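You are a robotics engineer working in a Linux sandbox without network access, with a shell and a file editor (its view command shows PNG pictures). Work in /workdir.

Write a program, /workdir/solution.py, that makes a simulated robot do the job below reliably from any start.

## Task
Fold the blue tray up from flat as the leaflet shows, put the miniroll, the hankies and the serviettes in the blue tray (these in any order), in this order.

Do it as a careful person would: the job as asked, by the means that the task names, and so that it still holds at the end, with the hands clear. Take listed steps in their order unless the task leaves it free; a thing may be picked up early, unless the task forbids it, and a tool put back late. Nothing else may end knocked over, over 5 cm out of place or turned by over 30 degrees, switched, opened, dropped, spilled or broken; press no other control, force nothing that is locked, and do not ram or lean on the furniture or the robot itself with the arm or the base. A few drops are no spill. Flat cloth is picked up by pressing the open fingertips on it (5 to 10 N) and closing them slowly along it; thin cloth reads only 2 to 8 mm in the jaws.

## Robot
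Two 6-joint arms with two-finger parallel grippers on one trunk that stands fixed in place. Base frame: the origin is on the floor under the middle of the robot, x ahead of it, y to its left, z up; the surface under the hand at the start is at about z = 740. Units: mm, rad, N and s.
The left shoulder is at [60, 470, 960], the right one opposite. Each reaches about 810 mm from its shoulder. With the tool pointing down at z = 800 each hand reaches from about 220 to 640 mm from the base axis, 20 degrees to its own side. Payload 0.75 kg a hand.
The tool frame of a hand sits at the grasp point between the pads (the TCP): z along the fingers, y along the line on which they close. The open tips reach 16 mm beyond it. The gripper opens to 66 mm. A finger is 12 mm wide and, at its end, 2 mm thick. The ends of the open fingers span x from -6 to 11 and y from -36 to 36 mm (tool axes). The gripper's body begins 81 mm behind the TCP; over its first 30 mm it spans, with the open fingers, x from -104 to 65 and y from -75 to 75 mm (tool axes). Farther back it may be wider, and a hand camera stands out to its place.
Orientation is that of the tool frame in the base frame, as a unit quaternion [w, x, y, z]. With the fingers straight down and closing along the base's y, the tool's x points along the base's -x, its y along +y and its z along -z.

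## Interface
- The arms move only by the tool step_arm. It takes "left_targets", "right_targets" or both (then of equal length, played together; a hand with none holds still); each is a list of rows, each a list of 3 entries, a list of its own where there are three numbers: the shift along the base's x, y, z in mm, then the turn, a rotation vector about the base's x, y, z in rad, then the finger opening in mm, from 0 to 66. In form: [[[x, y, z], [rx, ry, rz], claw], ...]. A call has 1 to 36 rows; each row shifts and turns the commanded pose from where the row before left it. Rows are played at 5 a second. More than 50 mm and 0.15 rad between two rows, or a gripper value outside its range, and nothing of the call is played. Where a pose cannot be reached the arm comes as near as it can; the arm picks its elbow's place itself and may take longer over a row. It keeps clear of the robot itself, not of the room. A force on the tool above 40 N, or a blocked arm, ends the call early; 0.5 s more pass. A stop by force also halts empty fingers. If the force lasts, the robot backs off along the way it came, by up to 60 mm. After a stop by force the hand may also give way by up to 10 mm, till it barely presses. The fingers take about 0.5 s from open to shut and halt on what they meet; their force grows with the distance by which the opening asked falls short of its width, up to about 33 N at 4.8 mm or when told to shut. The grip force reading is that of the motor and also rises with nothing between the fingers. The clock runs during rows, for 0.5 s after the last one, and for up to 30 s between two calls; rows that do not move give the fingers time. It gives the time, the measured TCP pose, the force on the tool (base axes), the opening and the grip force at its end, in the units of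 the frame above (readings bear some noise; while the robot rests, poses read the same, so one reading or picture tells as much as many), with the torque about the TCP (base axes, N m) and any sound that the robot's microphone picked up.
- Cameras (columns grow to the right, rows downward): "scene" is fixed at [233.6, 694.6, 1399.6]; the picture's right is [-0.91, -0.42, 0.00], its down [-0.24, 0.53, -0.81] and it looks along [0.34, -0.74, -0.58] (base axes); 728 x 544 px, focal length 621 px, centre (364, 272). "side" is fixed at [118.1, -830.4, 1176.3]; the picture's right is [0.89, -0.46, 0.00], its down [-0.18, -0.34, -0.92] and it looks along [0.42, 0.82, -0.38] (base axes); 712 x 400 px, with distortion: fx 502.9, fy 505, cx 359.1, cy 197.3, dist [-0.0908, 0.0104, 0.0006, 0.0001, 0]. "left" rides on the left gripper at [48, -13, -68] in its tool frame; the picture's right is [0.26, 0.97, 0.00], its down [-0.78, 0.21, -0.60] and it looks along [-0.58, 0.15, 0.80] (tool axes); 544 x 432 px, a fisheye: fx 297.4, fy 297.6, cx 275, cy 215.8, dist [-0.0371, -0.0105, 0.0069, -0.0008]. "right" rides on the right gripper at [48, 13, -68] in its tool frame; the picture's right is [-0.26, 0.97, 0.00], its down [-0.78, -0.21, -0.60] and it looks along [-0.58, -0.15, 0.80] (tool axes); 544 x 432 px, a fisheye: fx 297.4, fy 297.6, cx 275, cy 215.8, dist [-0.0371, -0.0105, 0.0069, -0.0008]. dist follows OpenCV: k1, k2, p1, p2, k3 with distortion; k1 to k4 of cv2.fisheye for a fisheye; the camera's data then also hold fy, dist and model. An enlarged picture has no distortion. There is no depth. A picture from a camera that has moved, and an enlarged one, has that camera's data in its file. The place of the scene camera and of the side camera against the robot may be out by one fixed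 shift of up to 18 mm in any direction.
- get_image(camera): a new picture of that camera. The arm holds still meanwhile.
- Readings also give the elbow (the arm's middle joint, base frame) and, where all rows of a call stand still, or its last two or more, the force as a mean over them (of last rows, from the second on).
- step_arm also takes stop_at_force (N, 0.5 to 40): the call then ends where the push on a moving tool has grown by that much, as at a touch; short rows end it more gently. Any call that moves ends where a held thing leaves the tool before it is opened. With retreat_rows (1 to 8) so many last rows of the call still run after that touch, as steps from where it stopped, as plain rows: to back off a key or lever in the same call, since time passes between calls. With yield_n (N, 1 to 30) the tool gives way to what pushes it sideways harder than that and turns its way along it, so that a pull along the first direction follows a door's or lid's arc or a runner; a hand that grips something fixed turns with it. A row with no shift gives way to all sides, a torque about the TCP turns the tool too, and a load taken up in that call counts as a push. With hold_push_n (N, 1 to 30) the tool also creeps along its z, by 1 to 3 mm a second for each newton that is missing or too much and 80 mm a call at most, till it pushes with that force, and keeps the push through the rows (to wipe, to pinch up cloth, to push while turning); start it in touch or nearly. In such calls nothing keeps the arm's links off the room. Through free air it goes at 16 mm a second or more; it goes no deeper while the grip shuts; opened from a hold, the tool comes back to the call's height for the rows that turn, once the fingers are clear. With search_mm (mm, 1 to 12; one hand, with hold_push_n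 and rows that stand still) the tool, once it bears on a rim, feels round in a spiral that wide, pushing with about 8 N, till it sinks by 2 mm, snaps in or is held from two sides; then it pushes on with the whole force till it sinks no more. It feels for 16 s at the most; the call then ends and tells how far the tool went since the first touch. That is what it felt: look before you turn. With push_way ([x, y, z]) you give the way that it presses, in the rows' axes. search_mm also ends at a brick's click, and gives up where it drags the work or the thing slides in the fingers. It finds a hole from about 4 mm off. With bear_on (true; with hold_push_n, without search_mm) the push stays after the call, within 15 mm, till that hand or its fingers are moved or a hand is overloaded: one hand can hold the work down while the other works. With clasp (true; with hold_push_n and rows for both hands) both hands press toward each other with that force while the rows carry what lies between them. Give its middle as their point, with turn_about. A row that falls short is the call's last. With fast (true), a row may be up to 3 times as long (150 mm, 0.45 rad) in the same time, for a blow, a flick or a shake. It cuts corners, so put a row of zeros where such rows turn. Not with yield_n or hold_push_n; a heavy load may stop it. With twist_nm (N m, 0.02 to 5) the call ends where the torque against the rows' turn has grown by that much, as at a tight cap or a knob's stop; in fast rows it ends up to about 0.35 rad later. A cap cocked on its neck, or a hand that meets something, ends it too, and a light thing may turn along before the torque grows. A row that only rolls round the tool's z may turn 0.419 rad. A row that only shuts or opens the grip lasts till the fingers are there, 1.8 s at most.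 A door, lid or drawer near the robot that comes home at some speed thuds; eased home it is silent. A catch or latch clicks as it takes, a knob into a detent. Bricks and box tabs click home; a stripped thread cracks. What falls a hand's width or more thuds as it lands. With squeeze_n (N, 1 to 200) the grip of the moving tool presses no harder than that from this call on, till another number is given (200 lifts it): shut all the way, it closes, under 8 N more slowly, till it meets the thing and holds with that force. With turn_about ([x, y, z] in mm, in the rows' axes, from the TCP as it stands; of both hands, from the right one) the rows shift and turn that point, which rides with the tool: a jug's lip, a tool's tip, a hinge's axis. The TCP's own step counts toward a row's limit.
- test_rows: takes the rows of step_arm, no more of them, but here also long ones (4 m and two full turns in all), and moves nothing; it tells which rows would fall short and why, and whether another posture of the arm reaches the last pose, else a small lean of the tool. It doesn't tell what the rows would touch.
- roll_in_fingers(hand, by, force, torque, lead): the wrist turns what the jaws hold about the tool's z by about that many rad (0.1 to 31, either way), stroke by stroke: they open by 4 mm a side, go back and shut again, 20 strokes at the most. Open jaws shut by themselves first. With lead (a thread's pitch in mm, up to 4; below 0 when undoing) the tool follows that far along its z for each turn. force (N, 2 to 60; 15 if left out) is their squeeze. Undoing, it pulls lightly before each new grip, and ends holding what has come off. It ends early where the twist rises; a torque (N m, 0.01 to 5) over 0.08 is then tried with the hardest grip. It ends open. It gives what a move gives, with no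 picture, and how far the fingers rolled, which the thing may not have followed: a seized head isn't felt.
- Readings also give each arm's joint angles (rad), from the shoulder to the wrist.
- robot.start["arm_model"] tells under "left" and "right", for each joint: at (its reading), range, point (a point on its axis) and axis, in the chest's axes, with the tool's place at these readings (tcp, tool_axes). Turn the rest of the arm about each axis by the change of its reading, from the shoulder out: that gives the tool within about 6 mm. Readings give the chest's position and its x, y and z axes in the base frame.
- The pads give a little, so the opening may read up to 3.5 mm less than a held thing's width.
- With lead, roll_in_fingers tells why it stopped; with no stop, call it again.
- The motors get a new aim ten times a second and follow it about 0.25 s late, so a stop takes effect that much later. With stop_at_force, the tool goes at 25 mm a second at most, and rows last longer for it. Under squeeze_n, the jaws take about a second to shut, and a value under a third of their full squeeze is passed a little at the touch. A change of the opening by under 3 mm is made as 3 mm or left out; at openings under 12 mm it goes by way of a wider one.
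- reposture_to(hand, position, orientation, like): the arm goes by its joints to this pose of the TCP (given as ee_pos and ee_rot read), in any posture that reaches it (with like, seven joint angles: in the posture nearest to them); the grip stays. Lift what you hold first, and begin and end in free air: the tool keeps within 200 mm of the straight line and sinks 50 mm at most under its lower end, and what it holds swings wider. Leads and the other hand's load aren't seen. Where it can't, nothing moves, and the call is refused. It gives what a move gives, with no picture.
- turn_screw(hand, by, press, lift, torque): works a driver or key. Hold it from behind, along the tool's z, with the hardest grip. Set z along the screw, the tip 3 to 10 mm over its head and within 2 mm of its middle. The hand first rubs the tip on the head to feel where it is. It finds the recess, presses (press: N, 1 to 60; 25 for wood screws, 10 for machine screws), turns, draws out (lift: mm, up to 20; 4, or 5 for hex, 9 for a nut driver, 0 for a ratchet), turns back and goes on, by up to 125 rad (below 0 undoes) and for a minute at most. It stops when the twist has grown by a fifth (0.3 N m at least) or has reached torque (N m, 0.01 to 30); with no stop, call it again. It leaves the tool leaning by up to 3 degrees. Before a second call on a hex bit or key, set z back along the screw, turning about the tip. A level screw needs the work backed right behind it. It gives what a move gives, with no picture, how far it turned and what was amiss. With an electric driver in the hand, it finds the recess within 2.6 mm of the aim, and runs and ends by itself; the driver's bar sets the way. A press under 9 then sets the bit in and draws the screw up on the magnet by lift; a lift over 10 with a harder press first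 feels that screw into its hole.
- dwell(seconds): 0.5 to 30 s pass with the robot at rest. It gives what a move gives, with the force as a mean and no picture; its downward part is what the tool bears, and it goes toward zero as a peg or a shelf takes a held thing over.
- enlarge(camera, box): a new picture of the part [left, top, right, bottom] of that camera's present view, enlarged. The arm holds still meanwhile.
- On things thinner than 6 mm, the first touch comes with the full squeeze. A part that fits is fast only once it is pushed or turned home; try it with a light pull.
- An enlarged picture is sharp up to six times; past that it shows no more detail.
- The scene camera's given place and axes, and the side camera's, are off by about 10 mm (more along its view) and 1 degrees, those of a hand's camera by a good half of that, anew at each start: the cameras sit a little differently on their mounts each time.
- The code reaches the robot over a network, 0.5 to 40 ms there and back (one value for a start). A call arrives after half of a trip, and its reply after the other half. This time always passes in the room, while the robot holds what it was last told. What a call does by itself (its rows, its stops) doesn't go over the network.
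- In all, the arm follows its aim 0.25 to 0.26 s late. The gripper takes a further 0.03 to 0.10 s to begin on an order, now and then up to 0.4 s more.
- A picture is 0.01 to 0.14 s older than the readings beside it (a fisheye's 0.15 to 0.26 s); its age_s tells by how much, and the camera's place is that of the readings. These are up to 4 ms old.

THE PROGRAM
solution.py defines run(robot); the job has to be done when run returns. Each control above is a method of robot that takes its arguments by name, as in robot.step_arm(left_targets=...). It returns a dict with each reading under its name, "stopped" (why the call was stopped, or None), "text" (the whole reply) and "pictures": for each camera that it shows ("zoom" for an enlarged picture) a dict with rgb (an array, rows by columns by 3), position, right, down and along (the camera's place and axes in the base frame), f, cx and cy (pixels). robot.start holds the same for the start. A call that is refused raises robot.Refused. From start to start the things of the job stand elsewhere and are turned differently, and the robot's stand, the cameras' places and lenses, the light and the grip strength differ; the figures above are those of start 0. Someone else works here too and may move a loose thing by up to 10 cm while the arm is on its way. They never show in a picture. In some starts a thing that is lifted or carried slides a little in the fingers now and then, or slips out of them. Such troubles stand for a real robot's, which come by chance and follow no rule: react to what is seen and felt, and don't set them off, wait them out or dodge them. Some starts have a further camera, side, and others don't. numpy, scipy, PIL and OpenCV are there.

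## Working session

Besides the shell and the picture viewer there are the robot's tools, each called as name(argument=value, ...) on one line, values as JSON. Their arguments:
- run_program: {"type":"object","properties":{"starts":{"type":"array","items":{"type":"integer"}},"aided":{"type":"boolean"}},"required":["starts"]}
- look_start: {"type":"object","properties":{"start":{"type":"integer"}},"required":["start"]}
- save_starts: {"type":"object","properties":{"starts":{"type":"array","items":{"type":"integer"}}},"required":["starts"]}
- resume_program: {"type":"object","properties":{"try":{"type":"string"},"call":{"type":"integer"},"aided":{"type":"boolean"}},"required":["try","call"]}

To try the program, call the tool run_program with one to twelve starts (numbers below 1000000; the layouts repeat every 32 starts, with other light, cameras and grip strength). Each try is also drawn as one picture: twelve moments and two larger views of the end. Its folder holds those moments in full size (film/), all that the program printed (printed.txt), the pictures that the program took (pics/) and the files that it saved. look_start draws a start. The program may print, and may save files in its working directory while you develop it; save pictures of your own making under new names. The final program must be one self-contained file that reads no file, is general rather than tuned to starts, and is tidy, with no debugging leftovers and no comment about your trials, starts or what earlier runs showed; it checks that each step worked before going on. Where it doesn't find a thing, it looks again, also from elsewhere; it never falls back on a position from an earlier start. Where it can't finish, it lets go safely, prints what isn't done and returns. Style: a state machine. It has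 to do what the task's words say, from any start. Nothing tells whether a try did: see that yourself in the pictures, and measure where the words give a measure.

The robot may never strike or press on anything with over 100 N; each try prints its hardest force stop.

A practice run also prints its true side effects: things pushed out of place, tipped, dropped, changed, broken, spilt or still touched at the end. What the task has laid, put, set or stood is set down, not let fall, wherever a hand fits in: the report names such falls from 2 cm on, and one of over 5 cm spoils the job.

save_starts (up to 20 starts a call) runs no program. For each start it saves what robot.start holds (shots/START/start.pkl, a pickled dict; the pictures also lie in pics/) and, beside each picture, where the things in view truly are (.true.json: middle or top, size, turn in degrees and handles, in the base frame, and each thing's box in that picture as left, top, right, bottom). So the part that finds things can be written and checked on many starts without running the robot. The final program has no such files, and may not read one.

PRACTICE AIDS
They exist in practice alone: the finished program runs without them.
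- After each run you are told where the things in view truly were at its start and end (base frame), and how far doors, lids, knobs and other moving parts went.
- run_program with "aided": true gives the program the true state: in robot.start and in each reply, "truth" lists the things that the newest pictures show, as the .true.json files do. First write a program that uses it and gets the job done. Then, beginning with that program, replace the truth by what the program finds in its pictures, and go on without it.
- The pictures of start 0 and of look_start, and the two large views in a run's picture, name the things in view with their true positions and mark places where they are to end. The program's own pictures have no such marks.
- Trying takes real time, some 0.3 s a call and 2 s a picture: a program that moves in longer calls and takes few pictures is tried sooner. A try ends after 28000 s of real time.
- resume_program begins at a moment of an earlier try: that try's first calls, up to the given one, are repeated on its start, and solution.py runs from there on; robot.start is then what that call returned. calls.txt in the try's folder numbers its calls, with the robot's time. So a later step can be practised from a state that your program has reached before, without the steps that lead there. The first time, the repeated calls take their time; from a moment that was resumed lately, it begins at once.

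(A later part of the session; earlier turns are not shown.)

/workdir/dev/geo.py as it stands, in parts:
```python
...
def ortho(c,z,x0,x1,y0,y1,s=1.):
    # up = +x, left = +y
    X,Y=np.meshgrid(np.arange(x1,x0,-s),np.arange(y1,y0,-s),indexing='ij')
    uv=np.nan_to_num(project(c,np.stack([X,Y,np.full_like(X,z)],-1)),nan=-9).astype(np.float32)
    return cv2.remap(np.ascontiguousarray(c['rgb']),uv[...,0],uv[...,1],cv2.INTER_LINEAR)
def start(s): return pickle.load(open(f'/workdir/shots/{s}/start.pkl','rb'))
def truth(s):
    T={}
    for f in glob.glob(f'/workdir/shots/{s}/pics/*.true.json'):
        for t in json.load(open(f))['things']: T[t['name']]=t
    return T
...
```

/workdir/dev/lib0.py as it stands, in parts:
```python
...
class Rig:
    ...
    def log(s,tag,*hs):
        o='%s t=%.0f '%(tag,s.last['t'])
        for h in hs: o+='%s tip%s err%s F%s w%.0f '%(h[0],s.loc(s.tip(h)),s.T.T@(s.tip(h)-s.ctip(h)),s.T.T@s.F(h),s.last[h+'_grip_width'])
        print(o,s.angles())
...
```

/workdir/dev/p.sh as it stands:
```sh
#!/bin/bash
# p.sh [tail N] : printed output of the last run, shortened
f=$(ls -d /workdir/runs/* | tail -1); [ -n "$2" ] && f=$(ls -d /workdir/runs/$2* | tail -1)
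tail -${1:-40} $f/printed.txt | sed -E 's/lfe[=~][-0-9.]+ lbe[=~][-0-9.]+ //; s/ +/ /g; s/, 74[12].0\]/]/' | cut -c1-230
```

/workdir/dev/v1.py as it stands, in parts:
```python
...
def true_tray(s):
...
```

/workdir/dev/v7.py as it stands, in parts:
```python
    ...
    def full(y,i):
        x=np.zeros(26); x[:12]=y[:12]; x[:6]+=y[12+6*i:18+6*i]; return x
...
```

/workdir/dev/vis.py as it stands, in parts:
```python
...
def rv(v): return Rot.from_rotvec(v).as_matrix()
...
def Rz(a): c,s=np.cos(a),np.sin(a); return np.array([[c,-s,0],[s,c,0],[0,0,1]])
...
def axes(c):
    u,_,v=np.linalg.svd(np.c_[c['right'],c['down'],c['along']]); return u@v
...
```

```bash
cd /workdir; for r in 030 038 039 045; do echo "== $r"; dev/p.sh 45 $r; done
```

```text
== 030
drag0 t=7 l tip[ -1.3 141.1 2.1] err[-1.3 1.1 1.6] F[ 2.4 -1.6 19. ] w0 r tip[ -3. -142.5 2.7] err[-3. -2.5 2.2] F[-3.5 -2.7 22.4] w0 | [428.0, -38.0] -92.0 t0
drag1 t=8 l tip[-19. 127.5 2.6] err[-1.6 0. 2.1] F[10.7 -0.6 7.2] w0 r tip[ -9.6 -156.6 3. ] err[-1.9 -4.2 2.5] F[ 6.1 6.6 10.8] w0 | [417.0, -49.0] -90.0 t0
dragged t=11 | [417.0, -49.0] -90.0 t0
hold t=17 l tip[15.9 30.4 3.1] err[-0.1 0.4 0.6] F[ 0.2 -1.6 23.1] w0 | [418.0, -50.0] -90.0 t0
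 !! right hand out of reach, approached as far as the arm can: row 4 (row 4: joint 6 at its end (1 is at the shoulder); short by 2.0 mm and 0.052 rad)
back wall a0=0.1 z-0.5 F12 to-2.1 z-0.1 F-16,-1 press 0.4 F-9,25 | r-2.0 dA-0.3 q0.72>-0.16 x0.3 F-16,18 | w61.7 w61.1 [20 w60.8 F-18,18 a20.3] [42 w59.5 F-10,22 a34.5] -> -0.0 t=37 [416. -50.] -1.0
 !! stopped in row 5 (right hand): the force on the tool passed its limit at 40 N (the readings are from after the stop); the commanded pose is now the measured one
 !! right hand out of reach, approached as far as the arm can: row 4 (row 4: joint 6 at its end (1 is at the shoulder); short by 3.0 mm and 0.052 rad)
back wall a0=-0.0 to-13.6 z2.0 F-17,-4 press 1.4 F-7,18 | r-2.0 dA0.3 q0.61>-0.65 x3.8 F-14,15 | w65.4 w62.9 [20 w60.1 F-10,15 a28.3] [42 w59.2 F-2,19 a43.1] -> 8.2 t=55 [420. -45.] 0.0
 !! right hand out of reach, approached as far as the arm can: row 5 (row 5: joint 6 at its end (1 is at the shoulder); short by 4.0 mm and 0.07 rad)
back wall a0=8.2 to-1.5 z-0.3 F-17,2 press -0.4 F-13,28 | r-2.0 dA0.1 q1.17>-0.92 x1.0 F-21,24 | w60.8 w60.8 [20 w59.8 F-17,23 a35.5] [42 w57.0 F-8,25 a50.2] -> 16.1 t=70 [412. -45.] -2.0
front wall a0=0.1 z-1.0 F19 to-4.4 z-0.9 F-9,12 press 0.5 F-8,34 | r-2.6 dA0.1 q1.29>-0.75 x1.0 F-9,30 | w63.2 w62.0 [20 w61.1 F-14,27 a20.4] [42 w60.1 F-10,29 a42.3] -> 16.2 t=90 [414. -46.] -2.0
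sweep45 t=96 r tip[-91.9 -63.2 40.1] err[10.6 1.8 2.7] F[-0.5 -0.1 -5.7] w0 fw=18.2 bw=21.6 | [424.0, -43.0] -90.0 t0
sweep90 t=98 r tip[-51.6 -67.8 50.7] err[17.9 -2.8 1.3] F[-5.6 -6.6 1.8] w0 fw=18.2 bw=21.6 | [424.0, -43.0] -90.0 t0
sweep135 t=100 r tip[-20.8 -71. 31.5] err[13.9 -6. -6. ] F[-6.1 -5.4 1.4] w0 fw=18.2 bw=21.6 | [424.0, -43.0] -90.0 t0
sweepend t=102 r tip[-16.1 -71.8 3.3] err[ 4.1 -6.8 -11. ] F[-6.9 -7.1 8.2] w0 fw=18.1 bw=21.6 | [424.0, -42.0] -90.0 t0
swept t=105 fw=18.1 bw=21.6 | [424.0, -42.0] -90.0 t0
hold t=112 l tip[-13.8 30.1 3.4] err[2.2 0.1 1. ] F[ 0.3 -2. 17.7] w0 fw=18.1 bw=21.6 | [424.0, -42.0] -90.0 t0
sweep45 t=119 r tip[107. -74.9 37.6] err[ 4.4 -4.9 0.1] F[17. 6.3 -4.3] w0 fw=18.1 bw=57.1 | [422.0, -43.0] -91.0 t0
sweep90 t=121 r tip[ 66. -73.7 47.5] err[-3.5 -3.7 -1.9] F[12.8 3. -0.3] w0 fw=18.1 bw=96.2 | [422.0, -43.0] -91.0 t0
sweep135 t=122 r tip[ 30.4 -72.7 35.4] err[-4.3 -2.7 -2. ] F[15.2 7.5 1.3] w0 fw=18.1 bw=136.3 lbe=-2.7 rbe=-2.7 | [421.0, -43.0] -92.0 t0
sweepend t=124 r tip[ 25.9 -72.7 27. ] err[ 5.7 -2.7 12.7] F[ 4.9 -1. 23.3] w0 fw=18.1 bw=147.9 lbe=-28.9 rbe=-28.9 | [421.0, -43.0] -92.0 t0
more t=125 r tip[ 21.9 -72.6 20.3] err[ 1.7 -2.6 5.9] F[ 6. 1.2 23.2] w0 fw=18.0 bw=157.6 lbe=-62.6 rbe=-62.6 | [421.0, -43.0] -92.0 t0
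more t=126 r tip[ 20.6 -72.7 17.5] err[ 0.4 -2.7 3.2] F[ 4.4 0.7 27.8] w0 fw=18.0 bw=161.5 lbe=-78.6 rbe=-78.6 | [421.0, -43.0] -92.0 t0
more t=127 r tip[ 20.5 -72.7 17.4] err[ 0.3 -2.7 3.1] F[ 4.3 1.2 30.7] w0 fw=18.0 bw=161.6 lbe=-78.8 rbe=-78.7 | [421.0, -43.0] -92.0 t0
swept t=131 fw=18.0 bw=89.6 lbe=-39.6 rbe=-39.6 | [421.0, -43.0] -92.0 t0
right inner wall a0=-0.1 z-0.0 F13 to4.5 z3.1 F-3,2 press 0.3 F-2,23 | r1.6 dA-0.0 q0.93>-0.76 x1.0 F-8,24 | w50.5 w44.3 [20 w43.4 F-6,16 a-0.8] -> -0.8 t=157 [421. -43.] -2.0
right inner wall a0=-0.8 to-1.6 z1.6 F-9,9 press 0.4 F-11,26 | r1.6 dA1.9 q-0.44>-0.93 x0.5 F-13,31 | w46.8 w42.8 [20 w44.0 F-11,21 a0.5] -> 0.5 t=169 [422. -42.] -1.0
right inner wall a0=0.5 to1.4 z2.0 F-5,5 press -0.1 F-7,25 | r1.6 dA2.8 q-0.45>-0.93 x0.2 F-10,28 | w65.7 w65.4 [20 w45.9 F-8,19 a0.6] -> 0.6 t=181 [423. -41.] -1.0
== 038
hold t=167 l tip[27.4 60.2 2.3] err[-0.6 0.2 0.9] F[ 1.4 -1.8 25.9] w24 fw=75.7 bw=74.4 rfe~-12.5 rbe=-5.8 riw=14.4 | [405.0, -38.0] -94.0 t0
over136 t=180 r tip[-27.9 -61. 36.6] err[ 3.3 -1. -3.1] F[-8.3 -2.4 4.5] w66 fw=139.1 bw=74.4 rfe=-12.7 rbe=-5.8 riw~14.4 | [405.0, -38.0] -94.0 t0
overend t=182 r tip[-22.7 -61.1 29.8] err[ 1.8 -1.1 -2.5] F[-7.1 -3.8 16.2] w66 fw=147.9 bw=74.4 rfe=-29.6 rbe=-5.8 riw~14.4 | [405.0, -38.0] -94.0 t0
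dwelt t=190 r tip[-20.7 -61.2 27.1] err[ 3.8 -1.2 -5.2] F[-5.2 0.3 10.5] w66 fw=151.7 bw=74.4 rfe=-47.2 rbe=-5.8 riw~14.4 | [405.0, -38.0] -94.0 t0
overed t=192 fw=89.9 bw=74.4 rfe=-23.7 rbe=-5.8 riw~14.4 | [405.0, -38.0] -94.0 t0
L t=192 l tip[26.3 62. 2.3] err[-0.5 0.1 0.9] F[-0.7 0.3 24.8] w24 fw=89.9 bw=74.4 rfe=-23.7 rbe=-5.8 riw~14.4 | [405.0, -38.0] -94.0 t0
hold t=199 l tip[-27.2 59.9 2.5] err[ 0.8 -0.1 1. ] F[-3.2 3.3 23.4] w24 fw=89.8 bw=74.4 rfe=-23.7 rbe=-5.8 riw~14.4 | [405.0, -38.0] -94.0 t0
over136 t=205 r tip[ 25.6 -72.6 40.1] err[-5.6 -2.6 0.4] F[11.3 8. -0.3] w66 fw=89.8 bw=138.5 rfe=-23.7 rbe=-8.4 riw=14.4 | [405.0, -39.0] -94.0 t0
overend t=206 r tip[ 20.2 -72.6 33.9] err[-3.3 -2.6 3.1] F[ 8.9 5.8 14.4] w66 fw=89.8 bw=146.3 rfe=-23.7 rbe=-24.5 riw=14.4 | [405.0, -39.0] -94.0 t0
dwelt t=215 r tip[ 13.4 -74.4 24.9] err[-10.1 -4.4 -5.8] F[6.2 4.1 6.9] w66 fw=86.7 bw=157.2 rfe=-23.7 rbe=-65.5 riw=14.4 | [404.0, -39.0] -95.0 t0
overed t=217 fw=86.1 bw=92.7 rfe=-23.7 rbe=-33.9 riw~14.4 | [404.0, -39.0] -95.0 t0
L t=217 l tip[-27.9 60.1 2.5] err[ 0.2 -0.5 1. ] F[-1.3 3.3 24.2] w24 fw=86.1 bw=92.7 rfe=-23.7 rbe=-33.9 riw~14.4 | [404.0, -39.0] -95.0 t0
hold t=224 l tip[ 1.7 62.7 2.7] err[ 1.7 -2.3 1. ] F[-3. 3. 23.5] w56 fw=84.1 bw=92.1 rfe=-23.7 rbe=-33.9 riw~14.4 | [401.0, -38.0] -93.0 t0
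ear -1 -1 margin 0.34
earin t=227 r tip[ -70.8 -136.9 45.2] err[3.5 1.3 1.9] F[-2.9 -4.4 2.3] w44 fw=84.1 bw=92.1 rfe=-23.7 rbe~-33.9 riw=14.4 | [401.0, -38.0] -93.0 t0
eargrip t=230 r tip[ -71.2 -136.5 45.2] err[3.1 1.7 1.9] F[-4.1 -4.7 3.9] w2 fw=91.4 bw=92.1 rfe=-8.6 rbe~-33.9 riw=14.4 | [401.0, -38.0] -93.0 t0
eartop t=235 r tip[-52.1 -74.8 44.2] err[ 1.8 -1.1 0.6] F[2.3 2.7 8.4] w3 fw=88.1 bw=92.1 rfe=149.6 rbe=-33.9 riw~14.4 | [401.0, -38.0] -93.0 t0
eared t=240 fw=88.5 bw=92.1 rfe=78.6 rbe=-33.9 riw~14.4 | [401.0, -38.0] -93.0 t0
ear 1 1 margin 0.41
earin t=245 r tip[ 75.3 -137.4 38.7] err[ 1. 0.9 -4.6] F[ 8.6 8.1 -3.9] w44 fw=88.4 bw=92.1 rfe=78.6 rbe=-33.9 riw=14.4 | [401.0, -38.0] -93.0 t0
eargrip t=248 r tip[ 74.7 -137.9 39.1] err[ 0.4 0.4 -4.2] F[9.9 7.8 0. ] w2 fw=88.4 bw=89.6 rfe=78.6 rbe=-14.2 riw=14.4 | [401.0, -38.0] -93.0 t0
eartop t=253 r tip[ 50.9 -74.4 40.1] err[-3.1 -0.6 -3.5] F[-9.7 -7.7 0.6] w2 fw=88.4 bw=85.3 rfe=78.6 rbe=149.8 riw~14.4 | [401.0, -38.0] -93.0 t0
eared t=257 fw=88.4 bw=86.0 rfe=78.6 rbe=76.3 riw~14.4 | [401.0, -38.0] -93.0 t0
end15 t=266 r tip[ 1.2 -208. 57.1] err[ 1.2 -0.7 -1.4] F[-1. -2. -5.9] w0 fw=88.4 bw=86.0 rfe=78.6 rbe=76.3 row=12.9 rwt=11.7 riw=35.9 | [401.0, -38.0] -93.0 t0
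e1 t=270 r tip[ 2.3 -144.7 82.7] err[ 2.3 -3. -1.5] F[-4.6 -5.9 3.1] w66 fw=83.5 bw=81.8 rfe=83.6 rbe=82.5 row=57.5 rwt=13.7 riw=65.3 | [401.0, -38.0] -93.0 t0
e2 t=272 r tip[ 2.1 -108.9 64. ] err[ 2.1 -0.3 -0.9] F[-5.3 -6.4 3.5] w66 fw=83.3 bw=81.8 rfe=87.4 rbe=87.1 row=77.4 rwt=13.7 riw=87.0 | [401.0, -38.0] -93.0 t0
e3 t=275 r tip[ -0.1 -92.1 41. ] err[-0.1 2.1 -1.9] F[-5.3 -5. 2.3] w58 fw=83.3 bw=81.9 rfe=88.9 rbe=88.7 row=85.8 rwt=10.6 riw=114.6 | [401.0, -38.0] -93.0 t0
 !! stopped in row 8 (right hand): the held thing left the tool; the commanded pose is now the measured one
e4 t=278 r tip[ -1.6 -96.3 22. ] err[0. 0. 0.] F[-1.3 -1.5 0.2] w30 fw=83.5 bw=83.4 rfe=89.9 rbe=89.9 row=90.4 rwt=26.2 riw=129.5 | [401.0, -38.0] -93.0 t0
 !! stopped in row 4 (right hand): the held thing left the tool; the commanded pose is now the measured one
e5 t=280 r tip[ 0.8 -99.7 17.9] err[0. 0. 0.] F[-1.4 -1.5 0.1] w19 fw=83.7 bw=83.6 rfe=89.9 rbe=89.9 row=90.3 rwt=44.8 riw=122.9 | [402.0, -38.0] -93.0 t0
pinch t=282 r tip[ 1.2 -105.7 16.9] err[ 1.2 -0.7 -7.1] F[-3.3 -3.8 1.2] w8 fw=83.8 bw=83.7 rfe=90.0 rbe=90.0 row=90.5 rwt=57.5 riw=122.0 | [401.0, -39.0] -92.0 t0
ended t=284 fw=85.6 bw=86.3 rfe=83.6 rbe=84.1 row=50.2 rwt=26.1 riw=71.8 | [400.0, -46.0] -92.0 t0
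== 039
eartop t=236 r tip[-57.1 -67.4 48.4] err[1.5 2.7 0.9] F[ 7.2 12.9 -3.4] w2 fw=89.0 bw=92.1 rfe=161.4 rbe=-33.9 riw~14.4 | [401.0, -38.0] -93.0 t0
dwelt t=240 r tip[-57.7 -67.9 48.4] err[0.9 2.2 0.9] F[ 9. 13.7 -5.6] w2 fw=88.5 bw=92.1 rfe=161.5 rbe=-33.9 riw~14.4 | [401.0, -38.0] -93.0 t0
eared t=244 fw=88.3 bw=92.1 rfe=93.8 rbe=-33.9 riw=14.4 | [401.0, -38.0] -93.0 t0
eartop t=255 r tip[ 52.2 -70.6 42.5] err[-6.4 -0.5 -5. ] F[-8.8 -8.4 2.9] w2 fw=88.3 bw=86.7 rfe=93.8 rbe=157.3 riw~14.4 | [400.0, -39.0] -94.0 t0
dwelt t=259 r tip[ 52.5 -70.3 42.6] err[-6.1 -0.3 -4.9] F[-5.1 -5.7 2.4] w2 fw=88.3 bw=86.5 rfe=93.8 rbe=157.6 riw~14.4 | [400.0, -38.0] -94.0 t0
eared t=263 fw=88.3 bw=88.3 rfe=93.8 rbe=90.4 riw=14.4 | [400.0, -38.0] -94.0 t0
end15 t=271 r tip[ 2. -208.5 58.4] err[ 2. -0.5 0.9] F[-1.3 -1.7 -5.8] w0 fw=88.3 bw=88.3 rfe=93.8 rbe=90.3 row=12.7 rwt=11.9 riw=36.2 | [400.0, -38.0] -94.0 t0
e1 t=277 r tip[ 1. -92.6 87.9] err[ 1. -0.8 -2.3] F[-5.6 -5.6 3.2] w0 fw=88.3 bw=88.3 rfe=93.8 rbe=90.3 row=90.4 rwt=8.1 riw=38.0 | [400.0, -38.0] -94.0 t0
e2 t=278 r tip[ 1.9 -89.4 79.3] err[ 1.9 0.4 -0.5] F[-8.8 -9.4 8.9] w16 fw=88.3 bw=88.3 rfe=93.8 rbe=91.8 row=90.5 rwt=20.2 riw=50.0 | [400.0, -38.0] -94.0 t0
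e3 t=279 r tip[ 1.3 -85.8 73.5] err[1.3 9.2 8.5] F[-9. -6. 15.7] w37 fw=88.3 bw=88.3 rfe=94.0 rbe=91.4 row=80.3 rwt=74.2 riw=41.4 | [400.0, -38.0] -93.0 t0
e4 t=280 r tip[ 0.9 -80.7 69.5] err[ 0.9 12.9 15.8] F[-6.9 -5.6 20.7] w37 fw=90.0 bw=88.3 rfe=101.9 rbe=91.4 row=83.6 rwt=81.0 riw=34.6 | [400.0, -38.0] -93.0 t0
e5 t=282 r tip[ 1. -78. 64.9] err[ 1. 15.7 24.8] F[-10.4 -8.7 31.2] w34 fw=91.4 bw=88.3 rfe=102.9 rbe=91.4 row=85.6 rwt=83.9 riw=34.4 | [401.0, -38.0] -93.0 t0
e6 t=283 r tip[ 1.4 -79.7 35.5] err[ 1.4 21.3 16.6] F[ 4.9 15.5 19.8] w11 fw=91.1 bw=88.3 rfe=89.6 rbe=89.5 row=89.0 rwt=87.8 riw=77.2 | [401.0, -38.0] -93.0 t0
pinch t=284 r tip[ -1. -84.5 30.9] err[-1. 20.5 11.9] F[ 9.6 19.5 4.5] w0 fw=91.1 bw=88.3 rfe=89.5 rbe=89.5 row=88.6 rwt=87.4 riw=68.9 | [400.0, -38.0] -93.0 t0
seat t=286 r tip[ -1.9 -83.3 28. ] err[-1.9 21.7 13. ] F[ 5.8 17.3 27.9] w0 fw=91.1 bw=88.3 rfe=89.5 rbe=89.5 row=88.7 rwt=89.3 riw=67.1 | [400.0, -39.0] -94.0 t0
ended t=289 fw=90.3 bw=88.3 rfe=89.3 rbe=89.4 row=58.8 rwt=59.2 riw=44.6 | [395.0, -50.0] -94.0 t0
== 045
A t=273 r tip[ 0.8 -175.7 62.7] err[ 0.8 -0.5 -1.7] F[-0.3 -1. -6.3] w66 fw=88.3 bw=88.3 rfe=93.8 rbe=90.3 row=14.7 rwt=9.4 riw=30.8 | [400.0, -38.0] -94.0 t0
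B t=277 r tip[ 2.4 -43.7 106.6] err[ 2.4 -3.5 -4.6] F[ -7.3 -10.4 0. ] w66 fw=88.3 bw=88.3 rfe=93.8 rbe=90.3 row=90.4 rwt=12.3 riw=34.0 | [400.0, -38.0] -94.0 t0
C t=280 r tip[ 0.9 -148.6 60.2] err[ 0.9 1.7 -1.2] F[-4.8 -4. 1.7] w66 fw=88.3 bw=88.3 rfe=93.8 rbe=90.3 row=43.0 riw=16.5 | [400.0, -38.0] -94.0 t0
D t=283 r tip[ -0.7 -65.7 82.7] err[-0.7 1.4 -5.1] F[ -7. -13.1 3.6] w66 fw=88.3 bw=88.3 rfe=93.8 rbe=91.8 row=90.5 rwt=12.7 riw=28.9 | [400.0, -38.0] -94.0 t0
E1 t=285 r tip[ -1.2 -56.2 67.5] err[-1.2 -0.6 -7.3] F[-5.4 -6.9 7.8] w66 fw=88.3 bw=88.3 rfe=93.8 rbe=92.4 row=90.5 rwt=65.2 riw=32.4 | [400.0, -38.0] -94.0 t0
E2 t=287 r tip[ -1.3 -58.5 54.2] err[-1.3 -2.9 -2.7] F[-4.5 -1.2 11. ] w66 fw=88.3 bw=88.3 rfe=89.5 rbe=89.5 row=88.6 rwt=98.7 riw=37.5 | [400.0, -38.0] -94.0 t0
F1 t=289 r tip[ 2.9 -78.3 114.3] err[ 2.9 0.7 -5.7] F[ 1.8 0.4 -5.2] w66 fw=88.3 bw=88.3 rfe=89.4 rbe=89.4 row=49.2 rwt=50.6 riw=17.2 | [400.0, -38.0] -94.0 t0
F2 t=291 r tip[ -1.4 -165.5 95.6] err[-1.4 -0.4 -3.5] F[0.4 1.1 3.4] w66 fw=88.3 bw=88.3 rfe=89.4 rbe=89.4 row=49.2 rwt=50.6 riw=17.2 | [400.0, -38.0] -94.0 t0
G0 t=294 r tip[ 1.8 -91.6 48.3] err[ 1.8 -0.1 -3.3] F[-4.8 -6.3 2.8] w66 fw=88.3 bw=88.3 rfe=89.8 rbe=89.8 row=90.0 rwt=87.2 riw=25.9 | [400.0, -38.0] -94.0 t0
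G1 t=296 r tip[ -0.1 -95. 28.5] err[-0.1 -2.1 -3.6] F[0.3 2.2 4.6] w44 fw=88.3 bw=88.3 rfe=89.5 rbe=89.5 row=88.7 rwt=98.2 riw=44.7 | [400.0, -38.0] -94.0 t0
G2 t=297 r tip[ -0.2 -98.4 21.4] err[-0.2 -1.3 -2.9] F[2.2 3.7 4.5] w34 fw=88.3 bw=88.3 rfe=89.5 rbe=89.5 row=89.0 rwt=98.5 riw=57.8 | [400.0, -38.0] -94.0 t0
pinch t=298 r tip[ 1.1 -104.7 20.5] err[ 1.1 -1.7 -0.5] F[4.6 5.6 1.6] w8 fw=87.9 bw=87.8 rfe=89.7 rbe=89.7 row=90.0 rwt=71.4 riw=108.8 | [401.0, -38.0] -93.0 t0
sq15 ff18 t=299 r tip[ 1.1 -104.7 20.5] err[ 1.1 0.3 -0.5] F[5.5 6.8 1.1] w9 fw=87.9 bw=87.8 rfe=89.6 rbe=89.6 row=90.0 rwt=71.5 riw=108.6 | [401.0, -38.0] -93.0 t0
sq8 ff8 t=300 r tip[ 1.1 -104.7 20.4] err[ 1.1 0.3 -0.6] F[5.1 7. 0.3] w9 fw=87.9 bw=87.8 rfe=89.6 rbe=89.6 row=89.9 rwt=72.5 riw=107.6 | [401.0, -38.0] -93.0 t0
sq4 ff5 t=301 r tip[ 1.1 -104.5 19.9] err[ 1.1 0.5 -1.1] F[5.4 6.6 0.3] w9 fw=87.9 bw=87.8 rfe=89.6 rbe=89.6 row=89.8 rwt=77.2 riw=103.1 | [401.0, -38.0] -93.0 t0
sq2 ff5 t=302 r tip[ 1.1 -104.5 19.9] err[ 1.1 0.5 -1.1] F[ 4.6 5.8 -1.3] w9 fw=87.9 bw=87.8 rfe=89.6 rbe=89.6 row=89.8 rwt=77.2 riw=103.0 | [401.0, -38.0] -93.0 t0
 !! heard: click, click
drag4 t=304 r tip[ 0.4 -104.9 15.3] err[ 0.4 0.1 -0.7] F[-1.4 -0.9 7.2] w9 fw=87.9 bw=87.8 rfe=89.6 rbe=89.6 row=89.7 rwt=80.6 riw=99.7 | [401.0, -38.0] -93.0 t0
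drag8 t=305 r tip[ 1. -104.6 12. ] err[1. 0.4 1. ] F[0.3 1. 8.9] w9 fw=87.9 bw=87.8 rfe=89.6 rbe=89.6 row=89.7 rwt=80.6 riw=99.7 | [401.0, -38.0] -93.0 t0
drag14 t=306 r tip[ 1.1 -104.8 9.7] err[1.1 0.2 3.7] F[-4.5 -4.4 15. ] w9 fw=88.0 bw=87.9 rfe=89.6 rbe=89.6 row=90.0 rwt=80.7 riw=99.7 | [401.0, -38.0] -93.0 t0
roll5 q[0.59, 0.18, -0.27] t=309 r tip[ -0.1 -105.4 8.8] err[-0.1 1.7 -0.5] F[-7.4 -7.4 14.8] w9 fw=88.0 bw=87.9 rfe=89.9 rbe=89.9 row=90.4 rwt=81.6 riw=98.8 | [400.0, -38.0] -94.0 t0
roll10 q[2.33, -0.49, -0.29] t=310 r tip[ 0.2 -106.7 7.9] err[ 0.2 2.8 -1.3] F[ -7.6 -10.6 11.5] w12 fw=88.0 bw=87.9 rfe=90.0 rbe=90.0 row=90.4 rwt=82.7 riw=97.8 | [400.0, -38.0] -94.0 t0
roll15 q[2.41, -0.43, -0.26] t=311 r tip[ 0.7 -108.7 7.2] err[ 0.7 2.9 -2.4] F[ -7.7 -10.7 11. ] w17 fw=88.1 bw=88.0 rfe=90.0 rbe=90.0 row=90.4 rwt=83.6 riw=96.8 | [401.0, -38.0] -93.0 t0
roll20 q[2.57, -0.49, -0.18] t=312 r tip[ 1. -110.9 6.1] err[ 1. 2.5 -4.2] F[ -8.5 -12.1 10.5] w22 fw=88.1 bw=88.0 rfe=90.0 rbe=90.0 row=90.4 rwt=83.9 riw=96.5 | [401.0, -38.0] -93.0 t0
ease t=313 r tip[ 1.1 -111.5 6. ] err[ 1.1 1.9 -4.3] F[-5.3 -7.6 -0.2] w24 fw=88.1 bw=88.0 rfe=90.0 rbe=90.0 row=90.4 rwt=83.9 riw=96.4 | [401.0, -38.0] -93.0 t0
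ease t=314 r tip[ 1.1 -111.5 6. ] err[ 1.1 2. -4.3] F[-4.6 -7.4 -0.3] w24 fw=88.1 bw=88.0 rfe=90.0 rbe=90.0 row=90.4 rwt=83.9 riw=96.4 | [401.0, -38.0] -93.0 t0
open t=316 r tip[ 1.9 -113. 7.5] err[ 1.9 0.4 -2.8] F[-0.8 -1.5 0.4] w30 fw=88.1 bw=88.0 rfe=89.6 rbe=89.6 row=89.6 rwt=83.6 riw=95.7 | [401.0, -38.0] -93.0 t0
ended t=318 fw=88.1 bw=88.0 rfe=89.6 rbe=89.6 row=89.6 rwt=83.6 riw=95.7 | [401.0, -38.0] -93.0 t0
```

View /workdir/my/lay.png

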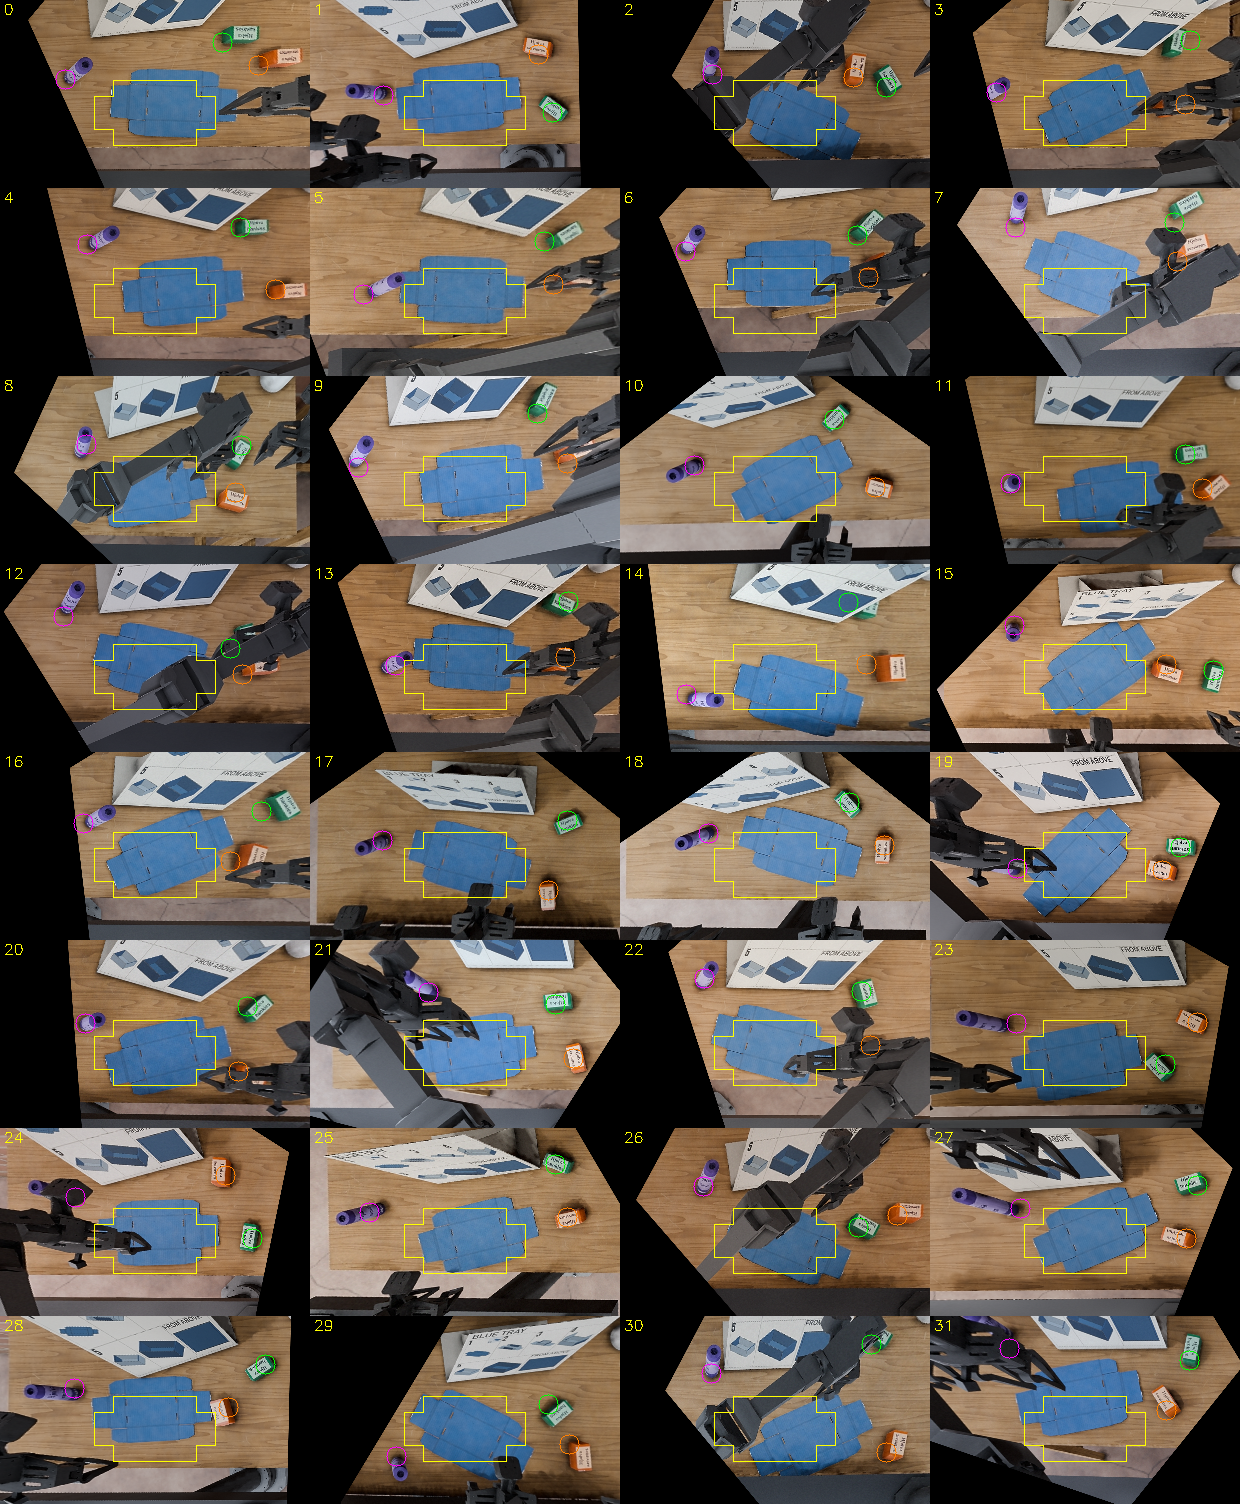

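```bash
cd /workdir; python3 - <<'E'
import sys; sys.path.insert(0,'dev')
from v1 import *
for s in range(32):
    T=truth(s); c,y=true_tray(s); S=start(s)
    o='%2d tray %4.0f %4.0f %3.0f'%(s,c[0],c[1],np.degrees(y))
    for n in ('miniroll','hankies','serviettes'):
        t=T.get(n)
        if t: l=Rz(-y)@(np.array(t['centre'])-c); o+=' | %s %4.0f %4.0f y%4.0f loc %4.0f %4.0f'%(n[0],*t['centre'][:2],(t['yaw']+90)%180-90,l[0],l[1])
        else: o+=' | %s none'%n[0]
    print(o,'side' in S['pictures'],[k for k in T if not k.startswith('blue') and k not in('miniroll','hankies','serviettes')])
E
```

```text
 0 tray  428  -38  -2 | m  532  359 y -37 loc   87  401 | h  681 -271 y  89 loc  263 -222 | s  589 -413 y -87 loc  177 -368 True []
 1 tray  444   24   4 | m  469  327 y  68 loc   47  300 | h  399 -349 y  52 loc  -72 -369 | s  631 -295 y  79 loc  163 -332 True []
 2 tray  342 -108 -24 | m  553  250 y -90 loc   45  413 | h  501 -446 y  32 loc  284 -243 | s  542 -313 y  -8 loc  267 -105 True []
 3 tray  433  -99  24 | m  480  353 y  82 loc  227  393 | h  690 -423 y -12 loc  102 -401 | s  432 -401 y -51 loc -125 -275 True []
 4 tray  441  -84   6 | m  625  272 y -70 loc  222  333 | h  693 -340 y -87 loc  222 -282 | s  445 -483 y -85 loc  -41 -397 True []
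 5 tray  429   61  -2 | m  423  406 y  34 loc  -19  345 | h  635 -319 y -57 loc  221 -371 | s  466 -354 y  87 loc   54 -413 True []
 6 tray  485  -38  -0 | m  596  360 y  49 loc  110  399 | h  660 -331 y -42 loc  175 -292 | s  491 -374 y  37 loc    6 -336 True []
 7 tray  466    4 -21 | m  692  277 y  72 loc  111  336 | h  712 -356 y -63 loc  360 -246 | s  557 -368 y -76 loc  220 -314 True []
 8 tray  425   18  10 | m  576  276 y -57 loc  193  229 | h  574 -347 y -29 loc   84 -385 | s  383 -322 y  76 loc -100 -327 True []
 9 tray  400  -67   6 | m  485  428 y  60 loc  135  484 | h  702 -290 y -26 loc  277 -252 | s  499 -409 y -71 loc   63 -350 True []
10 tray  429  -56  26 | m  494  322 y  70 loc  224  312 | h  675 -238 y -46 loc  141 -271 | s  404 -401 y  74 loc -174 -299 True []
11 tray  371 -129   7 | m  421  300 y  67 loc  100  420 | h  535 -400 y -83 loc  132 -288 | s  400 -471 y -51 loc  -11 -343 True []
12 tray  429   18 -13 | m  640  366 y -26 loc  129  386 | h  512 -301 y  14 loc  151 -293 | s  410 -350 y -86 loc   62 -363 True []
13 tray  488  -71  -4 | m  445  279 y -36 loc  -65  347 | h  700 -415 y  68 loc  234 -329 | s  475 -400 y -17 loc    9 -329 True []
14 tray  345  -43 -16 | m  329  354 y -28 loc -122  378 | h  695 -294 y -15 loc  405 -147 | s  448 -366 y   3 loc  187 -283 True []
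15 tray  452  -58  34 | m  604  281 y -27 loc  316  196 | h  424 -514 y -14 loc -278 -363 | s  447 -325 y  74 loc -153 -219 True []
16 tray  438  -18  22 | m  563  285 y -17 loc  229  235 | h  614 -427 y  32 loc   11 -445 | s  413 -302 y -17 loc -129 -254 True []
17 tray  427  -16 -14 | m  496  332 y  71 loc  -17  355 | h  578 -409 y -67 loc  242 -344 | s  298 -332 y   5 loc  -48 -337 True []
18 tray  476 -103 -15 | m  526  265 y  27 loc  -47  369 | h  649 -297 y  42 loc  218 -142 | s  478 -436 y  -2 loc   89 -321 True []
19 tray  412   27  45 | m  385  271 y -51 loc  155  190 | h  469 -383 y  86 loc -252 -329 | s  377 -311 y  77 loc -265 -213 True []
20 tray  399  -43  15 | m  517  280 y  -1 loc  197  282 | h  584 -370 y -46 loc   95 -364 | s  323 -334 y  67 loc -148 -262 True []
21 tray  414  -27   8 | m  642  145 y -38 loc  250  137 | h  594 -361 y -84 loc  129 -357 | s  375 -434 y  13 loc  -98 -397 True []
22 tray  451    1 -15 | m  695  284 y  49 loc  162  337 | h  646 -346 y  14 loc  279 -284 | s  429 -382 y -78 loc   79 -375 True []
23 tray  377   -2  10 | m  516  276 y  14 loc  187  248 | h  352 -321 y  42 loc  -82 -309 | s  520 -448 y  65 loc   60 -464 True []
24 tray  431  -17   2 | m  574  318 y  82 loc  154  330 | h  410 -388 y -10 loc  -34 -370 | s  661 -281 y  -3 loc  221 -272 True []
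25 tray  412  -24  14 | m  514  382 y -70 loc  196  370 | h  706 -360 y  69 loc  205 -397 | s  492 -411 y -77 loc  -15 -395 True []
26 tray  401  -53 -23 | m  616  286 y -30 loc   67  396 | h  453 -333 y  62 loc  157 -238 | s  500 -490 y  86 loc  261 -364 True []
27 tray  447  -69  22 | m  528  257 y  -4 loc  197  272 | h  622 -450 y -72 loc   19 -419 | s  409 -406 y  74 loc -162 -298 True []
28 tray  498    6   3 | m  561  322 y -90 loc   81  311 | h  658 -442 y -57 loc  134 -457 | s  485 -295 y  16 loc  -30 -300 True []
29 tray  403  -12 -26 | m  289  273 y  42 loc -227  207 | h  497 -334 y -49 loc  225 -249 | s  336 -417 y   5 loc  116 -394 True []
30 tray  347 -133  23 | m  619  254 y -79 loc  401  252 | h  735 -386 y  58 loc  260 -383 | s  306 -446 y -12 loc -159 -273 True []
31 tray  490   21  12 | m  719  303 y -75 loc  285  225 | h  673 -418 y -10 loc   84 -469 | s  474 -327 y  34 loc  -91 -337 True []
```

```bash
cd /workdir; cat > dev/c1.py <<'E'
import sys; sys.path.insert(0,'dev')
from v1 import *
from geo import ortho
V=pickle.load(open('my/v1.pkl','rb'))
ims=[]
for s in range(32):
    S=start(s); out=[]
    for h in ('left','right'):
        c=dict(S['pictures'][h]); x=V[s,h][0]; A=rv(x[3:])@axes(c); c['position']=c['position']+x[:3]; c['right'],c['down'],c['along']=A.T
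        im=cv2.resize(c['rgb'],(154,122),interpolation=cv2.INTER_AREA); out.append(im)
    ims.append(np.hstack(out))
M=np.vstack([np.hstack(ims[i*4:i*4+4]) for i in range(8)]); cv2.imwrite('my/m.png',M[...,::-1]); print(M.shape)
print(set(tuple(truth(s)['blue tray']['foot_top_z']) for s in range(32)))
print(np.array([start(s)['chest position'] for s in range(32)]).std(0),np.array([start(s)['left_ee_pos']+start(s)['right_ee_pos'] for s in range(32)]).min(0),np.array([start(s)['left_ee_pos']+start(s)['right_ee_pos'] for s in range(32)]).max(0))
print(np.array([start(s)['pictures']['scene']['position'] for s in range(32)]).round(0).tolist())
c=start(0)['pictures']['left']; print({k:v for k,v in c.items() if k!='rgb'})
E
python3 dev/c1.py
```

```text
(976, 1232, 3)
{(740.0, 743.0)}
[0.14 0.09 0.1 ] [ 275.8   -9.5  944.4  268.  -444.7  967.7] [ 399.3  141.  1073.5  461.8 -106.4 1074.9]
[[234.0, 695.0, 1400.0], [402.0, -587.0, 1623.0], [14.0, 378.0, 1558.0], [218.0, 740.0, 1392.0], [275.0, 836.0, 1639.0], [-36.0, 1340.0, 1777.0], [201.0, 647.0, 1446.0], [166.0, 418.0, 1595.0], [-216.0, 469.0, 1817.0], [108.0, 694.0, 1390.0], [849.0, -468.0, 1652.0], [286.0, 470.0, 1575.0], [-54.0, 774.0, 1748.0], [125.0, 928.0, 1583.0], [348.0, 1049.0, 1595.0], [804.0, 278.0, 1635.0], [338.0, 687.0, 1404.0], [764.0, -437.0, 1665.0], [861.0, -563.0, 1570.0], [170.0, -661.0, 1461.0], [392.0, 621.0, 1479.0], [124.0, -669.0, 1510.0], [290.0, 562.0, 1480.0], [296.0, -748.0, 1511.0], [306.0, -764.0, 1466.0], [863.0, -977.0, 1670.0], [-191.0, 648.0, 1702.0], [202.0, -881.0, 1354.0], [461.0, -828.0, 1440.0], [653.0, 378.0, 1647.0], [-29.0, 348.0, 1611.0], [130.0, -698.0, 1444.0]]
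{'position': array([ 282.4,  112.7, 1093.3]), 'right': array([-0.25,  0.97,  0.01]), 'down': array([0.78, 0.2 , 0.59]), 'along': array([ 0.57,  0.16, -0.81]), 'f': 297.4, 'cx': 275.0, 'cy': 215.8, 'fy': 297.6, 'dist': array([-0.04, -0.01,  0.01, -0.  ]), 'model': 'fisheye', 'age_s': 0.172}
```

View /workdir/my/m.png

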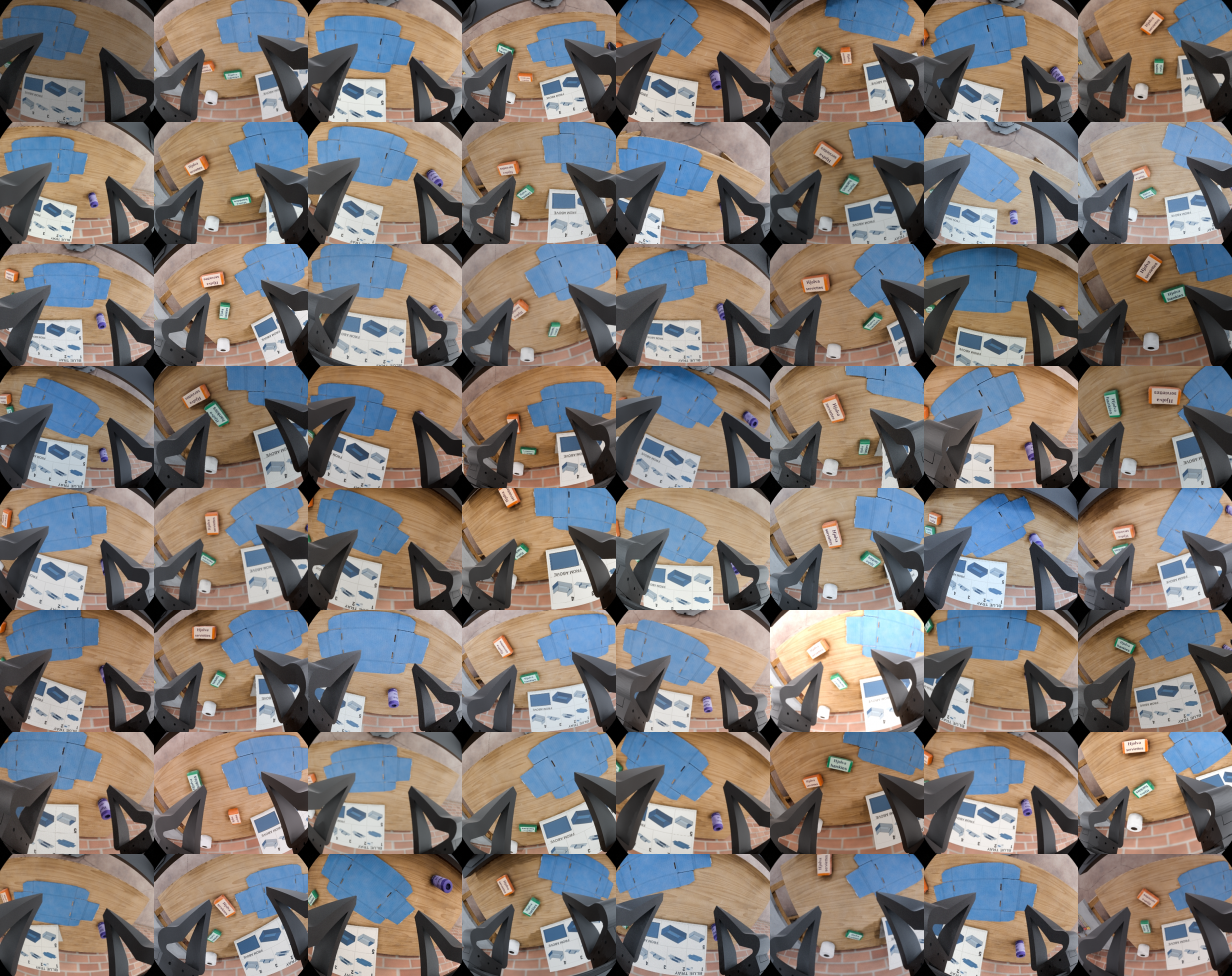

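```bash
cd /workdir; cat > dev/c2.py <<'E'
import sys; sys.path.insert(0,'dev')
from v1 import *
from geo import ortho,project
V=pickle.load(open('my/v1.pkl','rb'))
np.set_printoptions(precision=2,suppress=True,linewidth=220,floatmode='fixed',sign=' ')
def uv(p):
    p=np.log(np.asarray(p,float)+8); return np.stack([p[...,2]-p[...,0],p[...,1]-(p[...,0]+p[...,2])/2],-1)
S_={k:[] for k in 'tray wood finger miniroll hankies serviettes floor'.split()}
plot=np.full((700,1200,3),255,np.uint8); ims=[]
for s in range(32):
    S=start(s); T=truth(s); cen,yaw=true_tray(s); row=[]
    for h in ('left','right','scene'):
        c=dict(S['pictures'][h])
        if h!='scene': x=V[s,h][0]; A=rv(x[3:])@axes(c); c['position']=c['position']+x[:3]; c['right'],c['down'],c['along']=A.T
        im=cv2.GaussianBlur(c['rgb'],(0,0),1); U=uv(im)
        sat=(im.max(2)>60)
        sub=np.random.default_rng(0).random(sat.shape)<.02
        for (u,v),p in zip(U[sat&sub],im[sat&sub]):
            X,Y=int(700+u*350),int(350-v*350)
            if 0<=X<1200 and 0<=Y<700: plot[Y,X]=p*.85
        if h!='scene': row.append(ortho(c,740,100,850,-620,620,4.))
    a,b=row; ims.append(np.where((np.arange(a.shape[1])<a.shape[1]//2)[None,:,None],a,b).copy()); cv2.line(ims[-1],(0,int((850-cen[0]+140)/4)),(400,int((850-cen[0]+140)/4)),(255,255,0)); cv2.putText(ims[-1],str(s),(3,14),0,.5,(255,255,0),1)
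for u in np.arange(-2,1.5,.2): cv2.line(plot,(int(700+u*350),0),(int(700+u*350),700),(0,0,0) if abs(u)<.01 else (200,200,200)); cv2.putText(plot,'%.1f'%u,(int(700+u*350),12),0,.4,(0,0,0))
for v in np.arange(-1,1,.2): cv2.line(plot,(0,int(350-v*350)),(1200,int(350-v*350)),(0,0,0) if abs(v)<.01 else (200,200,200)); cv2.putText(plot,'%.1f'%v,(0,int(350-v*350)),0,.4,(0,0,0))
cv2.imwrite('my/a.png',plot[...,::-1])
M=np.vstack([np.hstack(ims[i*4:i*4+4]) for i in range(8)]); cv2.imwrite('my/m.png',M[...,::-1])
E
python3 dev/c2.py
```

```text
(no output)
```

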